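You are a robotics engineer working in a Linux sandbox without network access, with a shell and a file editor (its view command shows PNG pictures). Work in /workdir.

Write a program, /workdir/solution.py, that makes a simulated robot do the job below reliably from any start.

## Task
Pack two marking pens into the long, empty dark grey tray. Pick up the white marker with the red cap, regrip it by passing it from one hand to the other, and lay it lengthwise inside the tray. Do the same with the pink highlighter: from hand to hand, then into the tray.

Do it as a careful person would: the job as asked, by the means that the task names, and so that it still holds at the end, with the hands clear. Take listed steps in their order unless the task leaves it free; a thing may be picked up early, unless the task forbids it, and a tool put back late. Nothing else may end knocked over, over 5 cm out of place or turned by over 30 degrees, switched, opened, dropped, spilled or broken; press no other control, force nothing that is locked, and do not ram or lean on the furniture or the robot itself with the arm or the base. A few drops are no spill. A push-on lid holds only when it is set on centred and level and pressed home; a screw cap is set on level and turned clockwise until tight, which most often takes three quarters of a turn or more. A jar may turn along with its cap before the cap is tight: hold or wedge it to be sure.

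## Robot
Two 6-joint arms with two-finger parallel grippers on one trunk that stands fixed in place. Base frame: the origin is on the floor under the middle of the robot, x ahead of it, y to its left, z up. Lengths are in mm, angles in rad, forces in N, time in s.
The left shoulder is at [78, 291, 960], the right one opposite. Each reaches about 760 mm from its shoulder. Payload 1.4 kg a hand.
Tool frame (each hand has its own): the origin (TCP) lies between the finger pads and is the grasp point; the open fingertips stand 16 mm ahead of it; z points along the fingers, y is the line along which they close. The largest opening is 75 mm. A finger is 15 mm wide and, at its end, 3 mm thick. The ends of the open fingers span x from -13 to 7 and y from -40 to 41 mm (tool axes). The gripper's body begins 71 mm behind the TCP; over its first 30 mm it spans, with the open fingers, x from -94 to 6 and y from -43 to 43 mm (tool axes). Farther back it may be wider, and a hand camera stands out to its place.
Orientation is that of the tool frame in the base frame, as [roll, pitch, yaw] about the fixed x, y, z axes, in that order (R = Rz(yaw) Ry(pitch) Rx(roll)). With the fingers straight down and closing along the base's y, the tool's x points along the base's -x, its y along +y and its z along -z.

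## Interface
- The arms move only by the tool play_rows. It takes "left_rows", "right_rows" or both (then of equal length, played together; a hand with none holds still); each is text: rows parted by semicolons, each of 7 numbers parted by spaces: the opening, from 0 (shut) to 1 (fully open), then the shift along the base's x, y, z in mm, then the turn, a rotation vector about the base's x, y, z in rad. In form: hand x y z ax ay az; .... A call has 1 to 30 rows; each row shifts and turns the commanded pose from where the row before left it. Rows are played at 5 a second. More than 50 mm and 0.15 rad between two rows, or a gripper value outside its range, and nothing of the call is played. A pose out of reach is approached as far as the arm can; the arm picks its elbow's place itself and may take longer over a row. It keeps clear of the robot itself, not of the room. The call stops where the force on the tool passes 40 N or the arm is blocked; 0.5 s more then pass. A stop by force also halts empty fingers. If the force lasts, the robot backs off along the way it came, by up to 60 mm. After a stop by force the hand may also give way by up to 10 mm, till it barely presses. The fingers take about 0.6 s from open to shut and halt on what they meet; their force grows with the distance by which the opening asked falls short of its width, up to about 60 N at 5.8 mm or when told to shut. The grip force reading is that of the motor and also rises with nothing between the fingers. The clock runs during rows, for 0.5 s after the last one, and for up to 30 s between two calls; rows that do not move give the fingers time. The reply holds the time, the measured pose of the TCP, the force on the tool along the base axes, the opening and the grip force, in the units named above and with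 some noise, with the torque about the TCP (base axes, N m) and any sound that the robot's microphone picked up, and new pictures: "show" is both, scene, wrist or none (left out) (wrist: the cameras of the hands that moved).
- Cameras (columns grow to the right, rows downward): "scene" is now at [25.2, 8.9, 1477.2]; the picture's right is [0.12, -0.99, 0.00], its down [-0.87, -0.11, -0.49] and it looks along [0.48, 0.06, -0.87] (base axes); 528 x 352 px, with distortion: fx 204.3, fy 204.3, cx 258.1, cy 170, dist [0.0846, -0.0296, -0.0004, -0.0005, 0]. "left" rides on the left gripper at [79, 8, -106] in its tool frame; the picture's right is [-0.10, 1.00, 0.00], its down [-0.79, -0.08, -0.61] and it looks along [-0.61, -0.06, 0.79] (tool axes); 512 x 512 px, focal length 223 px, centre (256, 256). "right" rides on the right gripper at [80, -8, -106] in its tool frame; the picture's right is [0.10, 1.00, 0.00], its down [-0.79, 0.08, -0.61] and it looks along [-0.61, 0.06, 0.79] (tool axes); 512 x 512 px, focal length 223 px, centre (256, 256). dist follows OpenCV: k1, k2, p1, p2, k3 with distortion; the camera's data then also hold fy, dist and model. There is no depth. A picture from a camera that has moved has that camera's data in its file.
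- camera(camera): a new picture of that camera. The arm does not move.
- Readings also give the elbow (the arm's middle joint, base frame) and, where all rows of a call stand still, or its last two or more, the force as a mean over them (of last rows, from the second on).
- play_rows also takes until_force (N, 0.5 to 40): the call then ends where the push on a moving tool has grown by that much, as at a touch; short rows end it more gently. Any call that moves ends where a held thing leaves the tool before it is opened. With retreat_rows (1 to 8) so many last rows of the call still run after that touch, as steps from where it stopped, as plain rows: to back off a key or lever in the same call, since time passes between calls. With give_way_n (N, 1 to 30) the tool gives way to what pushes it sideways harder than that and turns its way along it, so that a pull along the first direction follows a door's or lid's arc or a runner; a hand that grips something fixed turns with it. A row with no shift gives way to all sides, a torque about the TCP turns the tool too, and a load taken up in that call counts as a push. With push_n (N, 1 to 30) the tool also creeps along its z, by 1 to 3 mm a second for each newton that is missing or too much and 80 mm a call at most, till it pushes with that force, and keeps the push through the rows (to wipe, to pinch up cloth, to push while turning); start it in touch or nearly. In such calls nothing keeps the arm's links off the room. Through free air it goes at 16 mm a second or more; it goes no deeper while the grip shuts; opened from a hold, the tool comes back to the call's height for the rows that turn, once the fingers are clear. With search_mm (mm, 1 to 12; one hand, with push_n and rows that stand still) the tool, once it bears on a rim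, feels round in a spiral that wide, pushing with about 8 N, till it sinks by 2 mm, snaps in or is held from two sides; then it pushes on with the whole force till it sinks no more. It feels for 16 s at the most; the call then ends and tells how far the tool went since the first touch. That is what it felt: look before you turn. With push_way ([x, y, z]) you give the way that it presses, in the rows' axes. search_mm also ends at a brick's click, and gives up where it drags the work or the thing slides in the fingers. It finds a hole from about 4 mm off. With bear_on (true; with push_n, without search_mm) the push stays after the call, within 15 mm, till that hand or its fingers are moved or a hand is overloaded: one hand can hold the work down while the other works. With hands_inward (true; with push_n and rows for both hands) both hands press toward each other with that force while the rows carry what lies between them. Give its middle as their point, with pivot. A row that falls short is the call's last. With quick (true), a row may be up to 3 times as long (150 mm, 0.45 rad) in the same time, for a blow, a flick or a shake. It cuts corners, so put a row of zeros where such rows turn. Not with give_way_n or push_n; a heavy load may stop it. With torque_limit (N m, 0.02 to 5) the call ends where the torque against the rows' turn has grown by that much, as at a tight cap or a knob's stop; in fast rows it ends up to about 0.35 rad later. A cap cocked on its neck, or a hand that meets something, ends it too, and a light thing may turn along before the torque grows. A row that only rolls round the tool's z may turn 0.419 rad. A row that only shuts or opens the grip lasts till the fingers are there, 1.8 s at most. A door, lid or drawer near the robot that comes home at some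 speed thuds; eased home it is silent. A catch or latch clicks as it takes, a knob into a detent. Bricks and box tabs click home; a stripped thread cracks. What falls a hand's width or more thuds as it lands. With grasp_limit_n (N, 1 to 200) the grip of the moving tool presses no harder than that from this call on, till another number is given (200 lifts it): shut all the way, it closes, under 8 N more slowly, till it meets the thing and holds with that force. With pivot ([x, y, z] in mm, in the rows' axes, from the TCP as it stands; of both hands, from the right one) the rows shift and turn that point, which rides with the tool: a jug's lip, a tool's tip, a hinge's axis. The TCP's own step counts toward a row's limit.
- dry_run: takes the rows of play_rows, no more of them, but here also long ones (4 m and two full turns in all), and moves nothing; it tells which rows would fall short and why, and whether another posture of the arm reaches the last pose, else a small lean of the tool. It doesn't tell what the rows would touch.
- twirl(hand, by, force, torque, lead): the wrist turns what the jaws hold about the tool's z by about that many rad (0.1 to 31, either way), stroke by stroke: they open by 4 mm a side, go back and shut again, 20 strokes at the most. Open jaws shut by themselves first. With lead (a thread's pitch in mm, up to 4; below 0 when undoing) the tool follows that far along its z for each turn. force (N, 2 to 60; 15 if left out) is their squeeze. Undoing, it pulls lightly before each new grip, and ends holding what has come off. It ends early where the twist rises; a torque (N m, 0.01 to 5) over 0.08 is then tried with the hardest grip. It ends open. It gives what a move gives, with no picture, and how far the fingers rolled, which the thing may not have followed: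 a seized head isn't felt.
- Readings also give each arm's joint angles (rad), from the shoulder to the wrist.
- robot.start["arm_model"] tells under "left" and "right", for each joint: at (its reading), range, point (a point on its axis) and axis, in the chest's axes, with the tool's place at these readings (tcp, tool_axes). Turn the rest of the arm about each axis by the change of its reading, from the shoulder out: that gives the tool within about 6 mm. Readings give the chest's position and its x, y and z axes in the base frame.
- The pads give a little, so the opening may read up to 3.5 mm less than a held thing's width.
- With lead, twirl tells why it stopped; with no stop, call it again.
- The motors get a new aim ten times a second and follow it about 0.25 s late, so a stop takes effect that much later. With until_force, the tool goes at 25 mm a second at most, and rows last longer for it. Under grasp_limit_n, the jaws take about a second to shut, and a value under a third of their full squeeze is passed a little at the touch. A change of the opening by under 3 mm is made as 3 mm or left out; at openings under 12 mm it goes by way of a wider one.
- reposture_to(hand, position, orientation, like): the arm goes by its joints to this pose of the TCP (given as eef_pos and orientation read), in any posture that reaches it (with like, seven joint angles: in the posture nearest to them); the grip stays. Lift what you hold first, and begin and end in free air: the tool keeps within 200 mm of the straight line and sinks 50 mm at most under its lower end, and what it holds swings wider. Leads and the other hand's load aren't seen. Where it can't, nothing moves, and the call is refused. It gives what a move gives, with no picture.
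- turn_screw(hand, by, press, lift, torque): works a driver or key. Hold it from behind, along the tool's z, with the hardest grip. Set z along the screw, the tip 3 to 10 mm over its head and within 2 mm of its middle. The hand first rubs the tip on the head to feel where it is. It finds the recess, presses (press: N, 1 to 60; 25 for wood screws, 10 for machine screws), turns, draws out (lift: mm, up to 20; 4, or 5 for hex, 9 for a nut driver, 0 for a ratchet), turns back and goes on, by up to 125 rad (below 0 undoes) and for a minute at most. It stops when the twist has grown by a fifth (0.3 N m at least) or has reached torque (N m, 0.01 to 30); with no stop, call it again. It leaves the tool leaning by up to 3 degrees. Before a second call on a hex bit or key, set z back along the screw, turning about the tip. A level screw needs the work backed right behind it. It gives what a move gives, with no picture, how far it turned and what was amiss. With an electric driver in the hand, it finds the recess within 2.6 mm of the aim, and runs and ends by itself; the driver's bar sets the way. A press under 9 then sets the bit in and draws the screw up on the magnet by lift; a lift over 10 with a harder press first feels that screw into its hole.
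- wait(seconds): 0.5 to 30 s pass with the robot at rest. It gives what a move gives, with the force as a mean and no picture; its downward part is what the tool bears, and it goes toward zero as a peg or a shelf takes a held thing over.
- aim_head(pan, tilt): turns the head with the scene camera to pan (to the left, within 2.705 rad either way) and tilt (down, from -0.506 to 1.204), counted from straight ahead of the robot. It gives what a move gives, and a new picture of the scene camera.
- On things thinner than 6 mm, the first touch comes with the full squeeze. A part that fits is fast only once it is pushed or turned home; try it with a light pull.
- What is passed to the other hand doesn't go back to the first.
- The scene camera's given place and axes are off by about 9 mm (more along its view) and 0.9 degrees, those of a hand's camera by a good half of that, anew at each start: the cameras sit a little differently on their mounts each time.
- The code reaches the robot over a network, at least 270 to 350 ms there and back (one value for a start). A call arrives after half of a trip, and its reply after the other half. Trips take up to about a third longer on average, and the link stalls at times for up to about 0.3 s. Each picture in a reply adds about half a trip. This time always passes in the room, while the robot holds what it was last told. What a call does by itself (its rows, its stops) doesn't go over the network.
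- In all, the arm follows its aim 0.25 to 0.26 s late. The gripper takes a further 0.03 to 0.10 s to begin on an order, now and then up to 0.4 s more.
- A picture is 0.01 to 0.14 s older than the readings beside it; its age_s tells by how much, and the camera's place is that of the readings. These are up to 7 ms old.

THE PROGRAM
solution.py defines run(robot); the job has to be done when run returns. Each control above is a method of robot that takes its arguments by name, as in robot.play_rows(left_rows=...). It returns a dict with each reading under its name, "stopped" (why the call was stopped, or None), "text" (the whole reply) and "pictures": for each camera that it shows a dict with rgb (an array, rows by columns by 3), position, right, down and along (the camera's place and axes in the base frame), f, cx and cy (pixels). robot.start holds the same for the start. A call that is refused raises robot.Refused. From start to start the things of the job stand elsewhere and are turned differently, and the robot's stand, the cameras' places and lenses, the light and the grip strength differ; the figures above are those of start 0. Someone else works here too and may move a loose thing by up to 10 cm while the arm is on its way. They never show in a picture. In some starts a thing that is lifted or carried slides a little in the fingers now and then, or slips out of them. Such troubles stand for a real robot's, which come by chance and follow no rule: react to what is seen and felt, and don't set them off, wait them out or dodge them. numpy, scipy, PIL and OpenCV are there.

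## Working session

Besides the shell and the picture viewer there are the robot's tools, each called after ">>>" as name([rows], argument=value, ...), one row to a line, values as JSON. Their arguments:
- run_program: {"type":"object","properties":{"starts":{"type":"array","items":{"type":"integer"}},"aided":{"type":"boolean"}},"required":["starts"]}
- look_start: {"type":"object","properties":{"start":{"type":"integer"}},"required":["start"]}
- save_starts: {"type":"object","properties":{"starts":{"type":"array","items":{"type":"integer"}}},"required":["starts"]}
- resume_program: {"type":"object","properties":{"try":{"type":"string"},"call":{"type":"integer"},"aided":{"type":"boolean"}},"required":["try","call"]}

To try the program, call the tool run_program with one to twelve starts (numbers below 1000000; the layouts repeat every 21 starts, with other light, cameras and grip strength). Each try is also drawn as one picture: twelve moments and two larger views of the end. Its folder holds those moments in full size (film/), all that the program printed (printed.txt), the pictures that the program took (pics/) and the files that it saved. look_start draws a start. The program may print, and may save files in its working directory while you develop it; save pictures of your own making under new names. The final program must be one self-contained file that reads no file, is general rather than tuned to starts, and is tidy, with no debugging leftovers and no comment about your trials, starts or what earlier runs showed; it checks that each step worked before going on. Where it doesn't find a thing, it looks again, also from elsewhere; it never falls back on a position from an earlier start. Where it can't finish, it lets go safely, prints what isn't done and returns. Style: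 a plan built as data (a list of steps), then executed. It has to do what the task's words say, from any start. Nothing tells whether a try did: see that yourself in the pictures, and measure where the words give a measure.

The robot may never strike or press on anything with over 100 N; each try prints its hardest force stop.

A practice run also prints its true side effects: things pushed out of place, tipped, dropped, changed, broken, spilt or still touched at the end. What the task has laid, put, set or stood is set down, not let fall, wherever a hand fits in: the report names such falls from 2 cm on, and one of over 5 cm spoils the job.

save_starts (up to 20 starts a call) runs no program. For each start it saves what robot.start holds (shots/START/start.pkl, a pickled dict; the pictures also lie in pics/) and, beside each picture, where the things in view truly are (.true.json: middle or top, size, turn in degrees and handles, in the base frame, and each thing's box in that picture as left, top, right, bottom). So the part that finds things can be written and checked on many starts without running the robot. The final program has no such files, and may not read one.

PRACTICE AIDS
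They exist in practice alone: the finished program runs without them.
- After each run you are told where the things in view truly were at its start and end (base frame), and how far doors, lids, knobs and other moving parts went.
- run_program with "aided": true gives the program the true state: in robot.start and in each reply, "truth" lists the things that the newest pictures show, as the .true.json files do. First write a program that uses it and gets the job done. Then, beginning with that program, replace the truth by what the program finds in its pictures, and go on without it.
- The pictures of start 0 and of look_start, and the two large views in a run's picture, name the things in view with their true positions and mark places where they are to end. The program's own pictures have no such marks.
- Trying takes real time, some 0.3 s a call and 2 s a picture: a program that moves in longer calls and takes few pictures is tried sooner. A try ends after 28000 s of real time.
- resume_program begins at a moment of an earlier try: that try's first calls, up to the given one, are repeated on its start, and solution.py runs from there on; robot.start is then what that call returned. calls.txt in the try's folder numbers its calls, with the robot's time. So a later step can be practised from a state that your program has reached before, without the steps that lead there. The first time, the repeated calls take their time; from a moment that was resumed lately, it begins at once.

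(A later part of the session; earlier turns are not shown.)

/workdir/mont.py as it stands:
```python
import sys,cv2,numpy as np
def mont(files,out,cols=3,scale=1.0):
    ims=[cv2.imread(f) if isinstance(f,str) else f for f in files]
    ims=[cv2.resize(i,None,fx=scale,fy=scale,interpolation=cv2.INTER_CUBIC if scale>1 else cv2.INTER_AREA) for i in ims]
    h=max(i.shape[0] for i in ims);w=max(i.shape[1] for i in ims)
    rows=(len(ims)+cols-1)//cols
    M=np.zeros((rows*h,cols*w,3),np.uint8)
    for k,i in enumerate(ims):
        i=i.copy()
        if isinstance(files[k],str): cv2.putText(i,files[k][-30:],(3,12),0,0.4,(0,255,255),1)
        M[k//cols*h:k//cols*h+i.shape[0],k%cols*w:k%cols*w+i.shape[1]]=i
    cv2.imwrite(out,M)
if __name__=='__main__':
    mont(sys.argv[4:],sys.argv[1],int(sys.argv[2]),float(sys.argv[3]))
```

>>> run_program(starts=[4211,4212,4213,4214,4215,4216,4217,4218,4219,4220])

```text
start 4211: the program ran to its end; ended at 200 s after 74 calls; force stops 0; side effects: none; picture: runs/021_start4211/film.png
truly, at the start (base frame, mm): marker pen middle [505.0, -106.0, 759.0], turned 147.0 degrees; craft stick tray middle [541.0, 52.0, 759.0], turned 76.0 degrees; highlighter middle [545.0, 310.0, 758.0], turned -5.0 degrees; test button middle [666.0, 15.0, 771.0], slid to -0.0 (shut 0.0, open 2.0); target box middle [733.0, 230.0, 851.0], turned -90.0 degrees; battery tester middle [675.0, 15.0, 767.0], turned -90.0 degrees; 9 volt adapter middle [672.0, 395.0, 776.0], turned -90.0 degrees
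truly, at the end (base frame, mm): marker pen middle [525.0, 65.0, 764.0], turned -104.0 degrees; craft stick tray middle [540.0, 57.0, 759.0], turned 77.0 degrees; highlighter middle [568.0, 55.0, 762.0], turned 76.0 degrees; adapter cord middle [605.0, 584.0, 752.0]; 9 volt adapter middle [672.0, 395.0, 776.0], turned -90.0 degrees; sponge middle [675.0, -345.0, 766.0]
truly, parts that move: test button slides from 0 (shut) to 2 (open) mm: -0 at the start, -0 to -0 on the way, -0 at the end; tester needle turns from 0 (shut) to 84 (open) degrees: 0 at the start, 0 to 0 on the way, 0 at the end
Both pens were passed from hand to hand and lie lengthwise in the tray.

start 4212: the program ran to its end; ended at 211 s after 78 calls; force stops 0; side effects: none; picture: runs/021_start4212/film.png
truly, at the start (base frame, mm): marker pen middle [452.0, -258.0, 759.0], turned -43.0 degrees; craft stick tray middle [540.0, -57.0, 759.0], turned 84.0 degrees; highlighter middle [566.0, 155.0, 758.0], turned -169.0 degrees; rechargeable AA battery middle [710.0, -200.0, 761.0], turned 0.0 degrees; rechargeable AA battery middle [710.0, -180.0, 761.0], turned 0.0 degrees; AA battery middle [710.0, -220.0, 761.0], turned 0.0 degrees; AA battery middle [710.0, -240.0, 761.0], turned 0.0 degrees; battery tray middle [710.0, -230.0, 760.0], turned -90.0 degrees; AA battery middle [710.0, -260.0, 761.0], turned 0.0 degrees; AA battery middle [710.0, -280.0, 761.0], turned 0.0 degrees; test button middle [716.0, -85.0, 771.0], slid to -0.0 (shut 0.0, open 2.0); battery tester middle [725.0, -85.0, 767.0], turned -90.0 degrees
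truly, at the end (base frame, mm): marker pen middle [518.0, -57.0, 762.0], turned -100.0 degrees; craft stick tray middle [538.0, -57.0, 759.0], turned 85.0 degrees; highlighter middle [564.0, -61.0, 762.0], turned -96.0 degrees; adapter cord middle [655.0, 484.0, 752.0]
truly, parts that move: test button slides from 0 (shut) to 2 (open) mm: -0 at the start, -0 to -0 on the way, -0 at the end; kitchen scale tare button slides from 0 (shut) to 2 (open) mm: -0 at the start, -0 to -0 on the way, -0 at the end; top drawer unit drawer slides from 0 (shut) to 455 (open) mm: 0 at the start, 0 to 0 on the way, 0 at the end; tester needle turns from 0 (shut) to 84 (open) degrees: 0 at the start, 0 to 0 on the way, 0 at the end
Both pens were passed from hand to hand and lie lengthwise in the tray.

start 4213: the program ran to its end; ended at 214 s after 77 calls; force stops 0; side effects: none; picture: runs/021_start4213/film.png
truly, at the start (base frame, mm): marker pen middle [485.0, -226.0, 759.0], turned 41.0 degrees; craft stick tray middle [466.0, -54.0, 759.0], turned 92.0 degrees; highlighter middle [466.0, 133.0, 758.0], turned 160.0 degrees; rechargeable AA battery middle [660.0, -200.0, 761.0], turned 0.0 degrees; rechargeable AA battery middle [660.0, -180.0, 761.0], turned 0.0 degrees; AA battery middle [660.0, -220.0, 761.0], turned 0.0 degrees; AA battery middle [660.0, -240.0, 761.0], turned 0.0 degrees; battery tray middle [660.0, -230.0, 760.0], turned -90.0 degrees; AA battery middle [660.0, -260.0, 761.0], turned 0.0 degrees; AA battery middle [660.0, -280.0, 761.0], turned 0.0 degrees; test button middle [666.0, -85.0, 771.0], slid to -0.0 (shut 0.0, open 2.0); battery tester middle [675.0, -85.0, 767.0], turned -90.0 degrees; target box middle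 [733.0, 130.0, 851.0], turned -90.0 degrees; pliers middle [707.0, -353.0, 758.0], turned 9.0 degrees; 9 volt adapter middle [672.0, 295.0, 776.0], turned -90.0 degrees
truly, at the end (base frame, mm): marker pen middle [446.0, -54.0, 762.0], turned -92.0 degrees; craft stick tray middle [467.0, -55.0, 759.0], turned 93.0 degrees; highlighter middle [484.0, -53.0, 762.0], turned 92.0 degrees; adapter cord middle [605.0, 484.0, 752.0]; sponge middle [675.0, -445.0, 766.0]
truly, parts that move: test button slides from 0 (shut) to 2 (open) mm: -0 at the start, -0 to -0 on the way, -0 at the end; tester needle turns from 0 (shut) to 84 (open) degrees: 0 at the start, 0 to 0 on the way, 0 at the end
Both pens were passed from hand to hand and lie lengthwise in the tray.

start 4214: the program ran to its end; ended at 206 s after 75 calls; force stops 0; side effects: none; picture: runs/021_start4214/film.png
truly, at the start (base frame, mm): marker pen middle [614.0, -196.0, 759.0], turned -71.0 degrees; craft stick tray middle [508.0, 1.0, 759.0], turned 79.0 degrees; highlighter middle [432.0, 261.0, 758.0], turned -15.0 degrees; 9 volt adapter middle [722.0, 345.0, 776.0], turned -90.0 degrees
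truly, at the end (base frame, mm): marker pen middle [491.0, 8.0, 762.0], turned 80.0 degrees; craft stick tray middle [506.0, 1.0, 759.0], turned 79.0 degrees; highlighter middle [533.0, -5.0, 762.0], turned 77.0 degrees; adapter cord middle [655.0, 534.0, 752.0]
truly, parts that move: test button slides from 0 (shut) to 2 (open) mm: -0 at the start, -0 to -0 on the way, -0 at the end
Both pens were passed from hand to hand and lie lengthwise in the tray.

start 4215: the program ran to its end; ended at 202 s after 77 calls; force stops 0; side effects: none; picture: runs/021_start4215/film.png
truly, at the start (base frame, mm): marker pen middle [565.0, -249.0, 759.0], turned -113.0 degrees; craft stick tray middle [581.0, -50.0, 759.0], turned 172.0 degrees; highlighter middle [495.0, 76.0, 758.0], turned -42.0 degrees
truly, at the end (base frame, mm): marker pen middle [581.0, -86.0, 762.0], turned 173.0 degrees; craft stick tray middle [581.0, -50.0, 759.0], turned 172.0 degrees; highlighter middle [587.0, -31.0, 762.0], turned -9.0 degrees
truly, parts that move: top drawer unit drawer slides from 0 (shut) to 455 (open) mm: 0 at the start, 0 to 0 on the way, 0 at the end; test button slides from 0 (shut) to 2 (open) mm: -0 at the start, -0 to -0 on the way, -0 at the end
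Both pens were passed from hand to hand and lie lengthwise in the tray.

start 4216: the program ran to its end; ended at 205 s after 75 calls; force stops 0; side effects: none; picture: runs/021_start4216/film.png
truly, at the start (base frame, mm): marker pen middle [576.0, -203.0, 759.0], turned 134.0 degrees; craft stick tray middle [514.0, -34.0, 759.0], turned 82.0 degrees; highlighter middle [581.0, 191.0, 758.0], turned -157.0 degrees; AA battery middle [710.0, -210.0, 761.0], turned 0.0 degrees; AA battery middle [710.0, -190.0, 761.0], turned 0.0 degrees; AA battery middle [710.0, -230.0, 761.0], turned 0.0 degrees; AA battery middle [710.0, -170.0, 761.0], turned 0.0 degrees; rechargeable AA battery middle [710.0, -150.0, 761.0], turned 0.0 degrees; battery tray middle [710.0, -180.0, 760.0], turned -90.0 degrees; rechargeable AA battery middle [710.0, -130.0, 761.0], turned 0.0 degrees
truly, at the end (base frame, mm): marker pen middle [493.0, -30.0, 764.0], turned -98.0 degrees; craft stick tray middle [510.0, -34.0, 759.0], turned 83.0 degrees; highlighter middle [536.0, -37.0, 762.0], turned -97.0 degrees; adapter cord middle [655.0, 534.0, 752.0]
truly, parts that move: kitchen scale tare button slides from 0 (shut) to 2 (open) mm: -0 at the start, -0 to -0 on the way, -0 at the end; test button slides from 0 (shut) to 2 (open) mm: -0 at the start, -0 to -0 on the way, -0 at the end; tester needle turns from 0 (shut) to 84 (open) degrees: 0 at the start, 0 to 0 on the way, 0 at the end
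Both pens were passed from hand to hand and lie lengthwise in the tray.

start 4217: the program ran to its end; ended at 205 s after 77 calls; force stops 0; side effects: none; picture: runs/021_start4217/film.png
truly, at the start (base frame, mm): marker pen middle [440.0, -194.0, 759.0], turned 60.0 degrees; craft stick tray middle [503.0, -5.0, 759.0], turned -99.0 degrees; highlighter middle [585.0, 193.0, 758.0], turned -84.0 degrees; test button middle [666.0, -35.0, 771.0], slid to -0.0 (shut 0.0, open 2.0)
truly, at the end (base frame, mm): marker pen middle [475.0, 4.0, 763.0], turned -101.0 degrees; craft stick tray middle [497.0, -2.0, 759.0], turned -97.0 degrees; highlighter middle [517.0, -2.0, 762.0], turned 82.0 degrees; adapter cord middle [605.0, 534.0, 752.0]; sponge middle [675.0, -395.0, 766.0]; 9 volt adapter middle [672.0, 345.0, 776.0], turned -90.0 degrees
truly, parts that move: test button slides from 0 (shut) to 2 (open) mm: -0 at the start, -0 to -0 on the way, -0 at the end; top drawer unit drawer slides from 0 (shut) to 455 (open) mm: 0 at the start, 0 to 0 on the way, 0 at the end; tester needle turns from 0 (shut) to 84 (open) degrees: 0 at the start, 0 to 0 on the way, 0 at the end
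Both pens were passed from hand to hand and lie lengthwise in the tray.

start 4218: the program ran to its end; ended at 214 s after 76 calls; force stops 0; side effects: none; picture: runs/021_start4218/film.png
truly, at the start (base frame, mm): marker pen middle [564.0, -260.0, 759.0], turned -99.0 degrees; craft stick tray middle [511.0, -51.0, 759.0], turned 85.0 degrees; highlighter middle [479.0, 226.0, 758.0], turned -11.0 degrees; AA battery middle [660.0, -230.0, 761.0], turned 0.0 degrees; AA battery middle [660.0, -210.0, 761.0], turned 0.0 degrees; AA battery middle [660.0, -190.0, 761.0], turned 0.0 degrees; AA battery middle [660.0, -170.0, 761.0], turned 0.0 degrees; battery tray middle [660.0, -180.0, 760.0], turned -90.0 degrees; test button middle [666.0, -35.0, 771.0], slid to -0.0 (shut 0.0, open 2.0); rechargeable AA battery middle [660.0, -150.0, 761.0], turned 0.0 degrees; rechargeable AA battery middle [660.0, -130.0, 761.0], turned 0.0 degrees; battery tester middle [675.0, -35.0, 767.0], turned -90.0 degrees; target box middle [733.0, 180.0, 851.0], turned -90.0 degrees
truly, at the end (base frame, mm): marker pen middle [483.0, -50.0, 762.0], turned -100.0 degrees; craft stick tray middle [507.0, -51.0, 759.0], turned 84.0 degrees; highlighter middle [529.0, -52.0, 762.0], turned 84.0 degrees; adapter cord middle [605.0, 534.0, 752.0]; kitchen scale tare button middle [624.0, -612.0, 769.0], slid to -0.0 (shut 0.0, open 2.0); sponge middle [675.0, -395.0, 766.0]; 9 volt adapter middle [672.0, 345.0, 776.0], turned -90.0 degrees
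truly, parts that move: test button slides from 0 (shut) to 2 (open) mm: -0 at the start, -0 to -0 on the way, -0 at the end; kitchen scale tare button slides from 0 (shut) to 2 (open) mm: -0 at the start, -0 to -0 on the way, -0 at the end; tester needle turns from 0 (shut) to 84 (open) degrees: 0 at the start, 0 to 0 on the way, 0 at the end
Both pens were passed from hand to hand and lie lengthwise in the tray.

start 4219: the program ran to its end; ended at 241 s after 89 calls; force stops 0; side effects: none; picture: runs/021_start4219/film.png
truly, at the start (base frame, mm): marker pen middle [514.0, -312.0, 759.0], turned -164.0 degrees; craft stick tray middle [487.0, -92.0, 759.0], turned 164.0 degrees; highlighter middle [543.0, 245.0, 758.0], turned -100.0 degrees
truly, at the end (base frame, mm): marker pen middle [483.0, -113.0, 762.0], turned 165.0 degrees; craft stick tray middle [492.0, -93.0, 759.0], turned 164.0 degrees; highlighter middle [504.0, -75.0, 762.0], turned -16.0 degrees; adapter cord middle [605.0, 534.0, 752.0]; sponge middle [675.0, -395.0, 766.0]; 9 volt adapter middle [672.0, 345.0, 776.0], turned -90.0 degrees
truly, parts that move: test button slides from 0 (shut) to 2 (open) mm: -0 at the start, -0 to -0 on the way, -0 at the end; top drawer unit drawer slides from 0 (shut) to 455 (open) mm: 0 at the start, 0 to 0 on the way, 0 at the end; kitchen scale tare button slides from 0 (shut) to 2 (open) mm: -0 at the start, -0 to -0 on the way, -0 at the end
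Both pens were passed from hand to hand and lie lengthwise in the tray.

start 4220: the program ran to its end; ended at 201 s after 75 calls; force stops 0; side effects: none; picture: runs/021_start4220/film.png
truly, at the start (base frame, mm): marker pen middle [513.0, -327.0, 759.0], turned 105.0 degrees; craft stick tray middle [523.0, -46.0, 759.0], turned 37.0 degrees; highlighter middle [569.0, 187.0, 758.0], turned 168.0 degrees
truly, at the end (base frame, mm): marker pen middle [509.0, -25.0, 764.0], turned -142.0 degrees; craft stick tray middle [519.0, -40.0, 759.0], turned 37.0 degrees; highlighter middle [540.0, -57.0, 762.0], turned -143.0 degrees
truly, parts that move: top drawer unit drawer slides from 0 (shut) to 455 (open) mm: 0 at the start, 0 to 0 on the way, 0 at the end; kitchen scale tare button slides from 0 (shut) to 2 (open) mm: -0 at the start, -0 to -0 on the way, -0 at the end; test button slides from 0 (shut) to 2 (open) mm: -0 at the start, -0 to -0 on the way, -0 at the end
Both pens were passed from hand to hand and lie lengthwise in the tray.
```

View /workdir/runs/020_start4200/film.png

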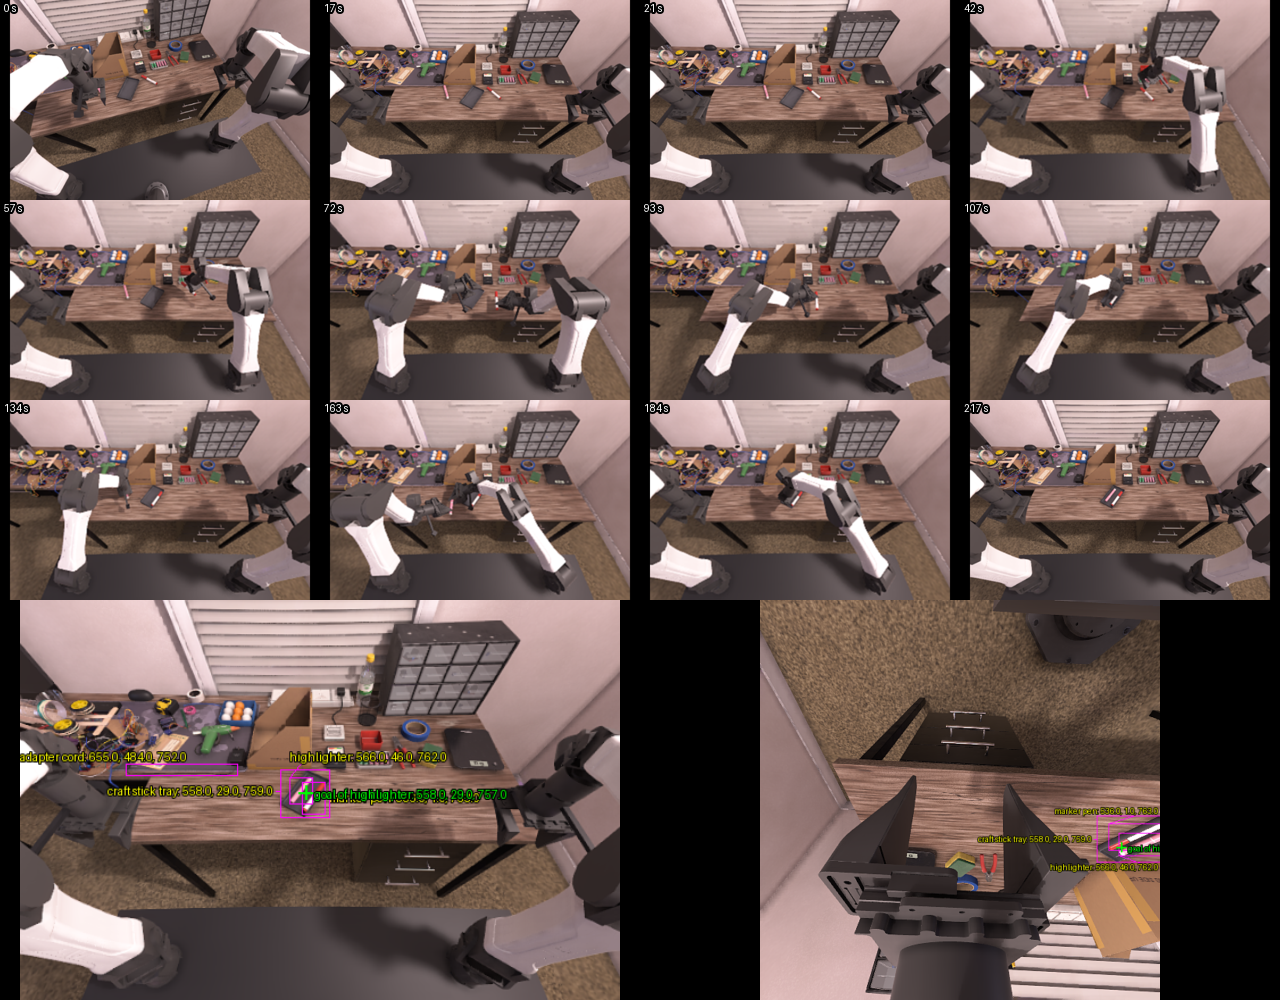

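```bash
cd /workdir && python3 - <<'EOF'
import numpy as np,glob,cv2
from mont import mont
# tray start, tray end, marker end, highlighter end (x y yaw), from the run reports
D='''553 31 -31 558 29 -31 536 1 -31 566 46 149
486 -15 4 487 -8 4 481 6 3 491 -32 -175
523 26 90 527 26 90 501 29 -90 547 23 -88
450 -142 16 447 -134 16 445 -116 -164 455 -155 14
501 36 -88 501 36 -91 480 38 -90 520 38 92
474 -13 11 472 -4 11 467 9 8 481 -28 10
483 -34 -72 476 -37 -72 444 -53 107 493 -32 -74
491 -31 -87 499 -33 -86 473 -30 -88 513 -26 -86
478 -4 -115 474 -2 -116 458 6 68 498 -11 65
545 28 159 550 31 158 536 2 -22 552 48 158
527 -11 69 524 -9 69 505 -1 -111 546 -22 -110
541 52 76 540 57 77 525 65 -104 568 55 76
540 -57 84 538 -57 85 518 -57 -100 564 -61 -96
466 -54 92 467 -55 93 446 -54 -92 484 -53 92
508 1 79 506 1 79 491 8 80 533 -5 77
581 -50 172 581 -50 172 581 -86 173 587 -31 -9
514 -34 82 510 -34 83 493 -30 -98 536 -37 -97
503 -5 -99 497 -2 -97 475 4 -101 517 -2 82
511 -51 85 507 -51 84 483 -50 -100 529 -52 84
487 -92 164 492 -93 164 483 -113 165 504 -75 -16
523 -46 37 519 -40 37 509 -25 -142 540 -57 -143'''
a=np.array([l.split() for l in D.split('\n')],float).reshape(-1,4,3);t=a[:,1];y=np.radians(t[:,2])
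print('tray shift max',np.linalg.norm((a[:,0]-t)[:,:2],axis=1).max().round(1),'turn',abs(a[:,0,2]-t[:,2]).max())
for k,n in((2,'marker'),(3,'highlighter')):
    d=a[:,k]-t;print(n,'along',abs(d[:,0]*np.cos(y)+d[:,1]*np.sin(y)).max().round(1),'across',abs(-d[:,0]*np.sin(y)+d[:,1]*np.cos(y)).max().round(1),'angle',abs((d[:,2]+90)%180-90).max())
ims=[]
for r in sorted(glob.glob('runs/02[01]_*')):
    p=sorted(glob.glob(r+'/pics/*.png')+glob.glob(r+'/pics/*.jpg'))[-1];im=cv2.imread(p)[:330,60:452].copy();cv2.putText(im,r[-4:],(5,30),0,1,(0,255,255),2);ims.append(im)
mont(ims,'v/a.png',7,.55)
EOF
sed -n 1,89p runs/021_start4219/calls.txt | awk '{printf "%s:%s ",$1,$2}'; ls runs/021_start4219/pics | grep -v json | tr '\n' ' '; md5sum solution.py; cat runs/01[46789]*/printed.txt | grep -c "left the tool"; cat runs/01[46789]*/printed.txt | grep -c "has slid"; grep -lE "left the tool|has slid" runs/01[46789]*/printed.txt | wc -l; cat runs/02[01]*/printed.txt | sort | uniq -c
```

```text
tray shift max 9.2 turn 3.0
marker along 5.3 across 35.6 angle 5.0
highlighter along 6.6 across 27.7 angle 3.0
1:2.5 2:8.0 3:9.1 4:12.2 5:14.8 6:15.9 7:19.1 8:20.6 9:22.2 10:24.9 11:31.6 12:32.7 13:36.9 14:38.0 15:42.5 16:45.1 17:46.2 18:50.2 19:51.3 20:55.6 21:56.7 22:58.6 23:61.1 24:62.2 25:68.6 26:69.8 27:75.0 28:77.3 29:78.4 30:81.0 31:82.1 32:84.6 33:85.7 34:88.3 35:89.4 36:91.7 37:92.8 38:94.7 39:96.2 40:98.7 41:104.9 42:109.3 43:110.4 44:113.9 45:115.1 46:119.4 47:121.3 48:122.7 49:125.2 50:127.6 51:128.8 52:137.2 53:138.3 54:142.4 55:143.5 56:147.8 57:148.9 58:151.0 59:153.7 60:154.9 61:162.2 62:163.4 63:169.7 64:172.1 65:173.2 66:175.9 67:176.9 68:179.5 69:180.5 70:182.4 71:183.9 72:186.4 73:191.5 74:196.4 75:197.6 76:202.2 77:203.4 78:208.1 79:210.6 80:211.7 81:216.2 82:217.3 83:222.1 84:223.9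 85:225.4 86:227.8 87:230.8 88:232.1 89:241.1 000_left.png 000_right.png 000_scene.png 004_left.png 008_right.png 010_scene.png 011_scene.png 012_scene.png 015_right.png 018_right.png 022_right.png 025_right.png 028_right.png 032_right.png 035_right.png 039_left.png 042_left.png 044_left.png 047_left.png 049_left.png 057_left.png 060_left.png 068_left.png 071_left.png 073_left.png 076_left.png 079_left.png 082_left.png 086_right.png 088_right.png 090_right.png 098_right.png 100_right.png 104_right.png 106_right.png 113_right.png 6eb98e8f5284e26a222cd00aed71a68c  solution.py
8
3
8
     21 Both pens were passed from hand to hand and lie lengthwise in the tray.
```

View /workdir/v/a.png

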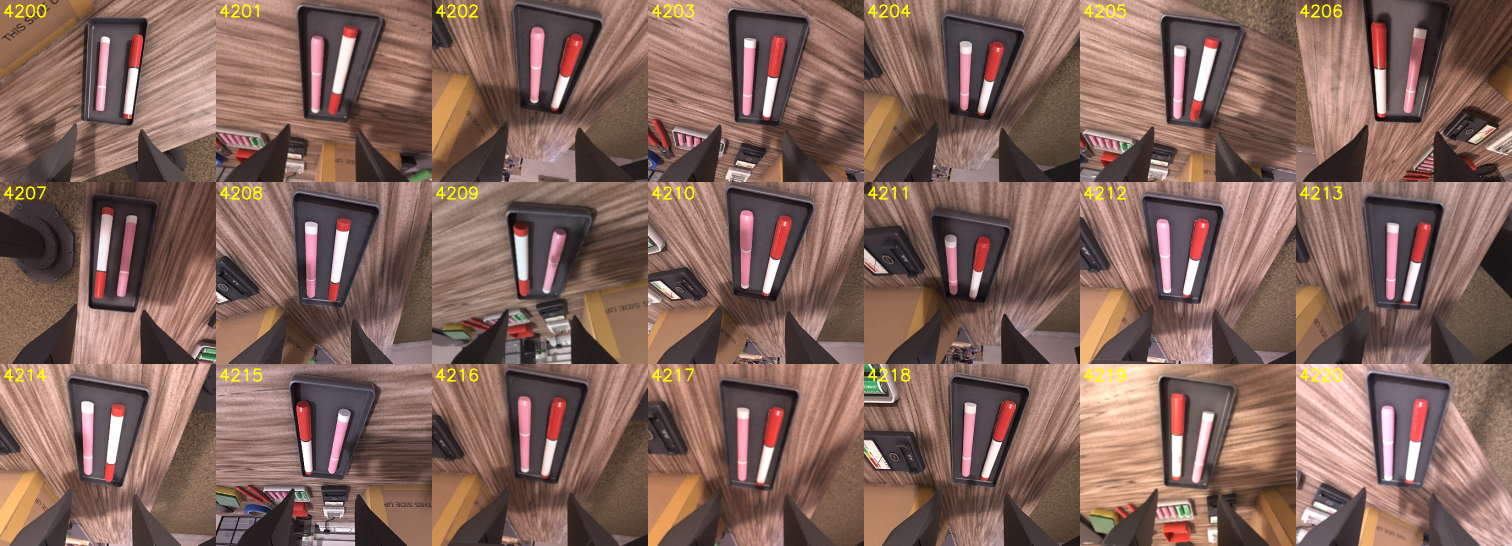

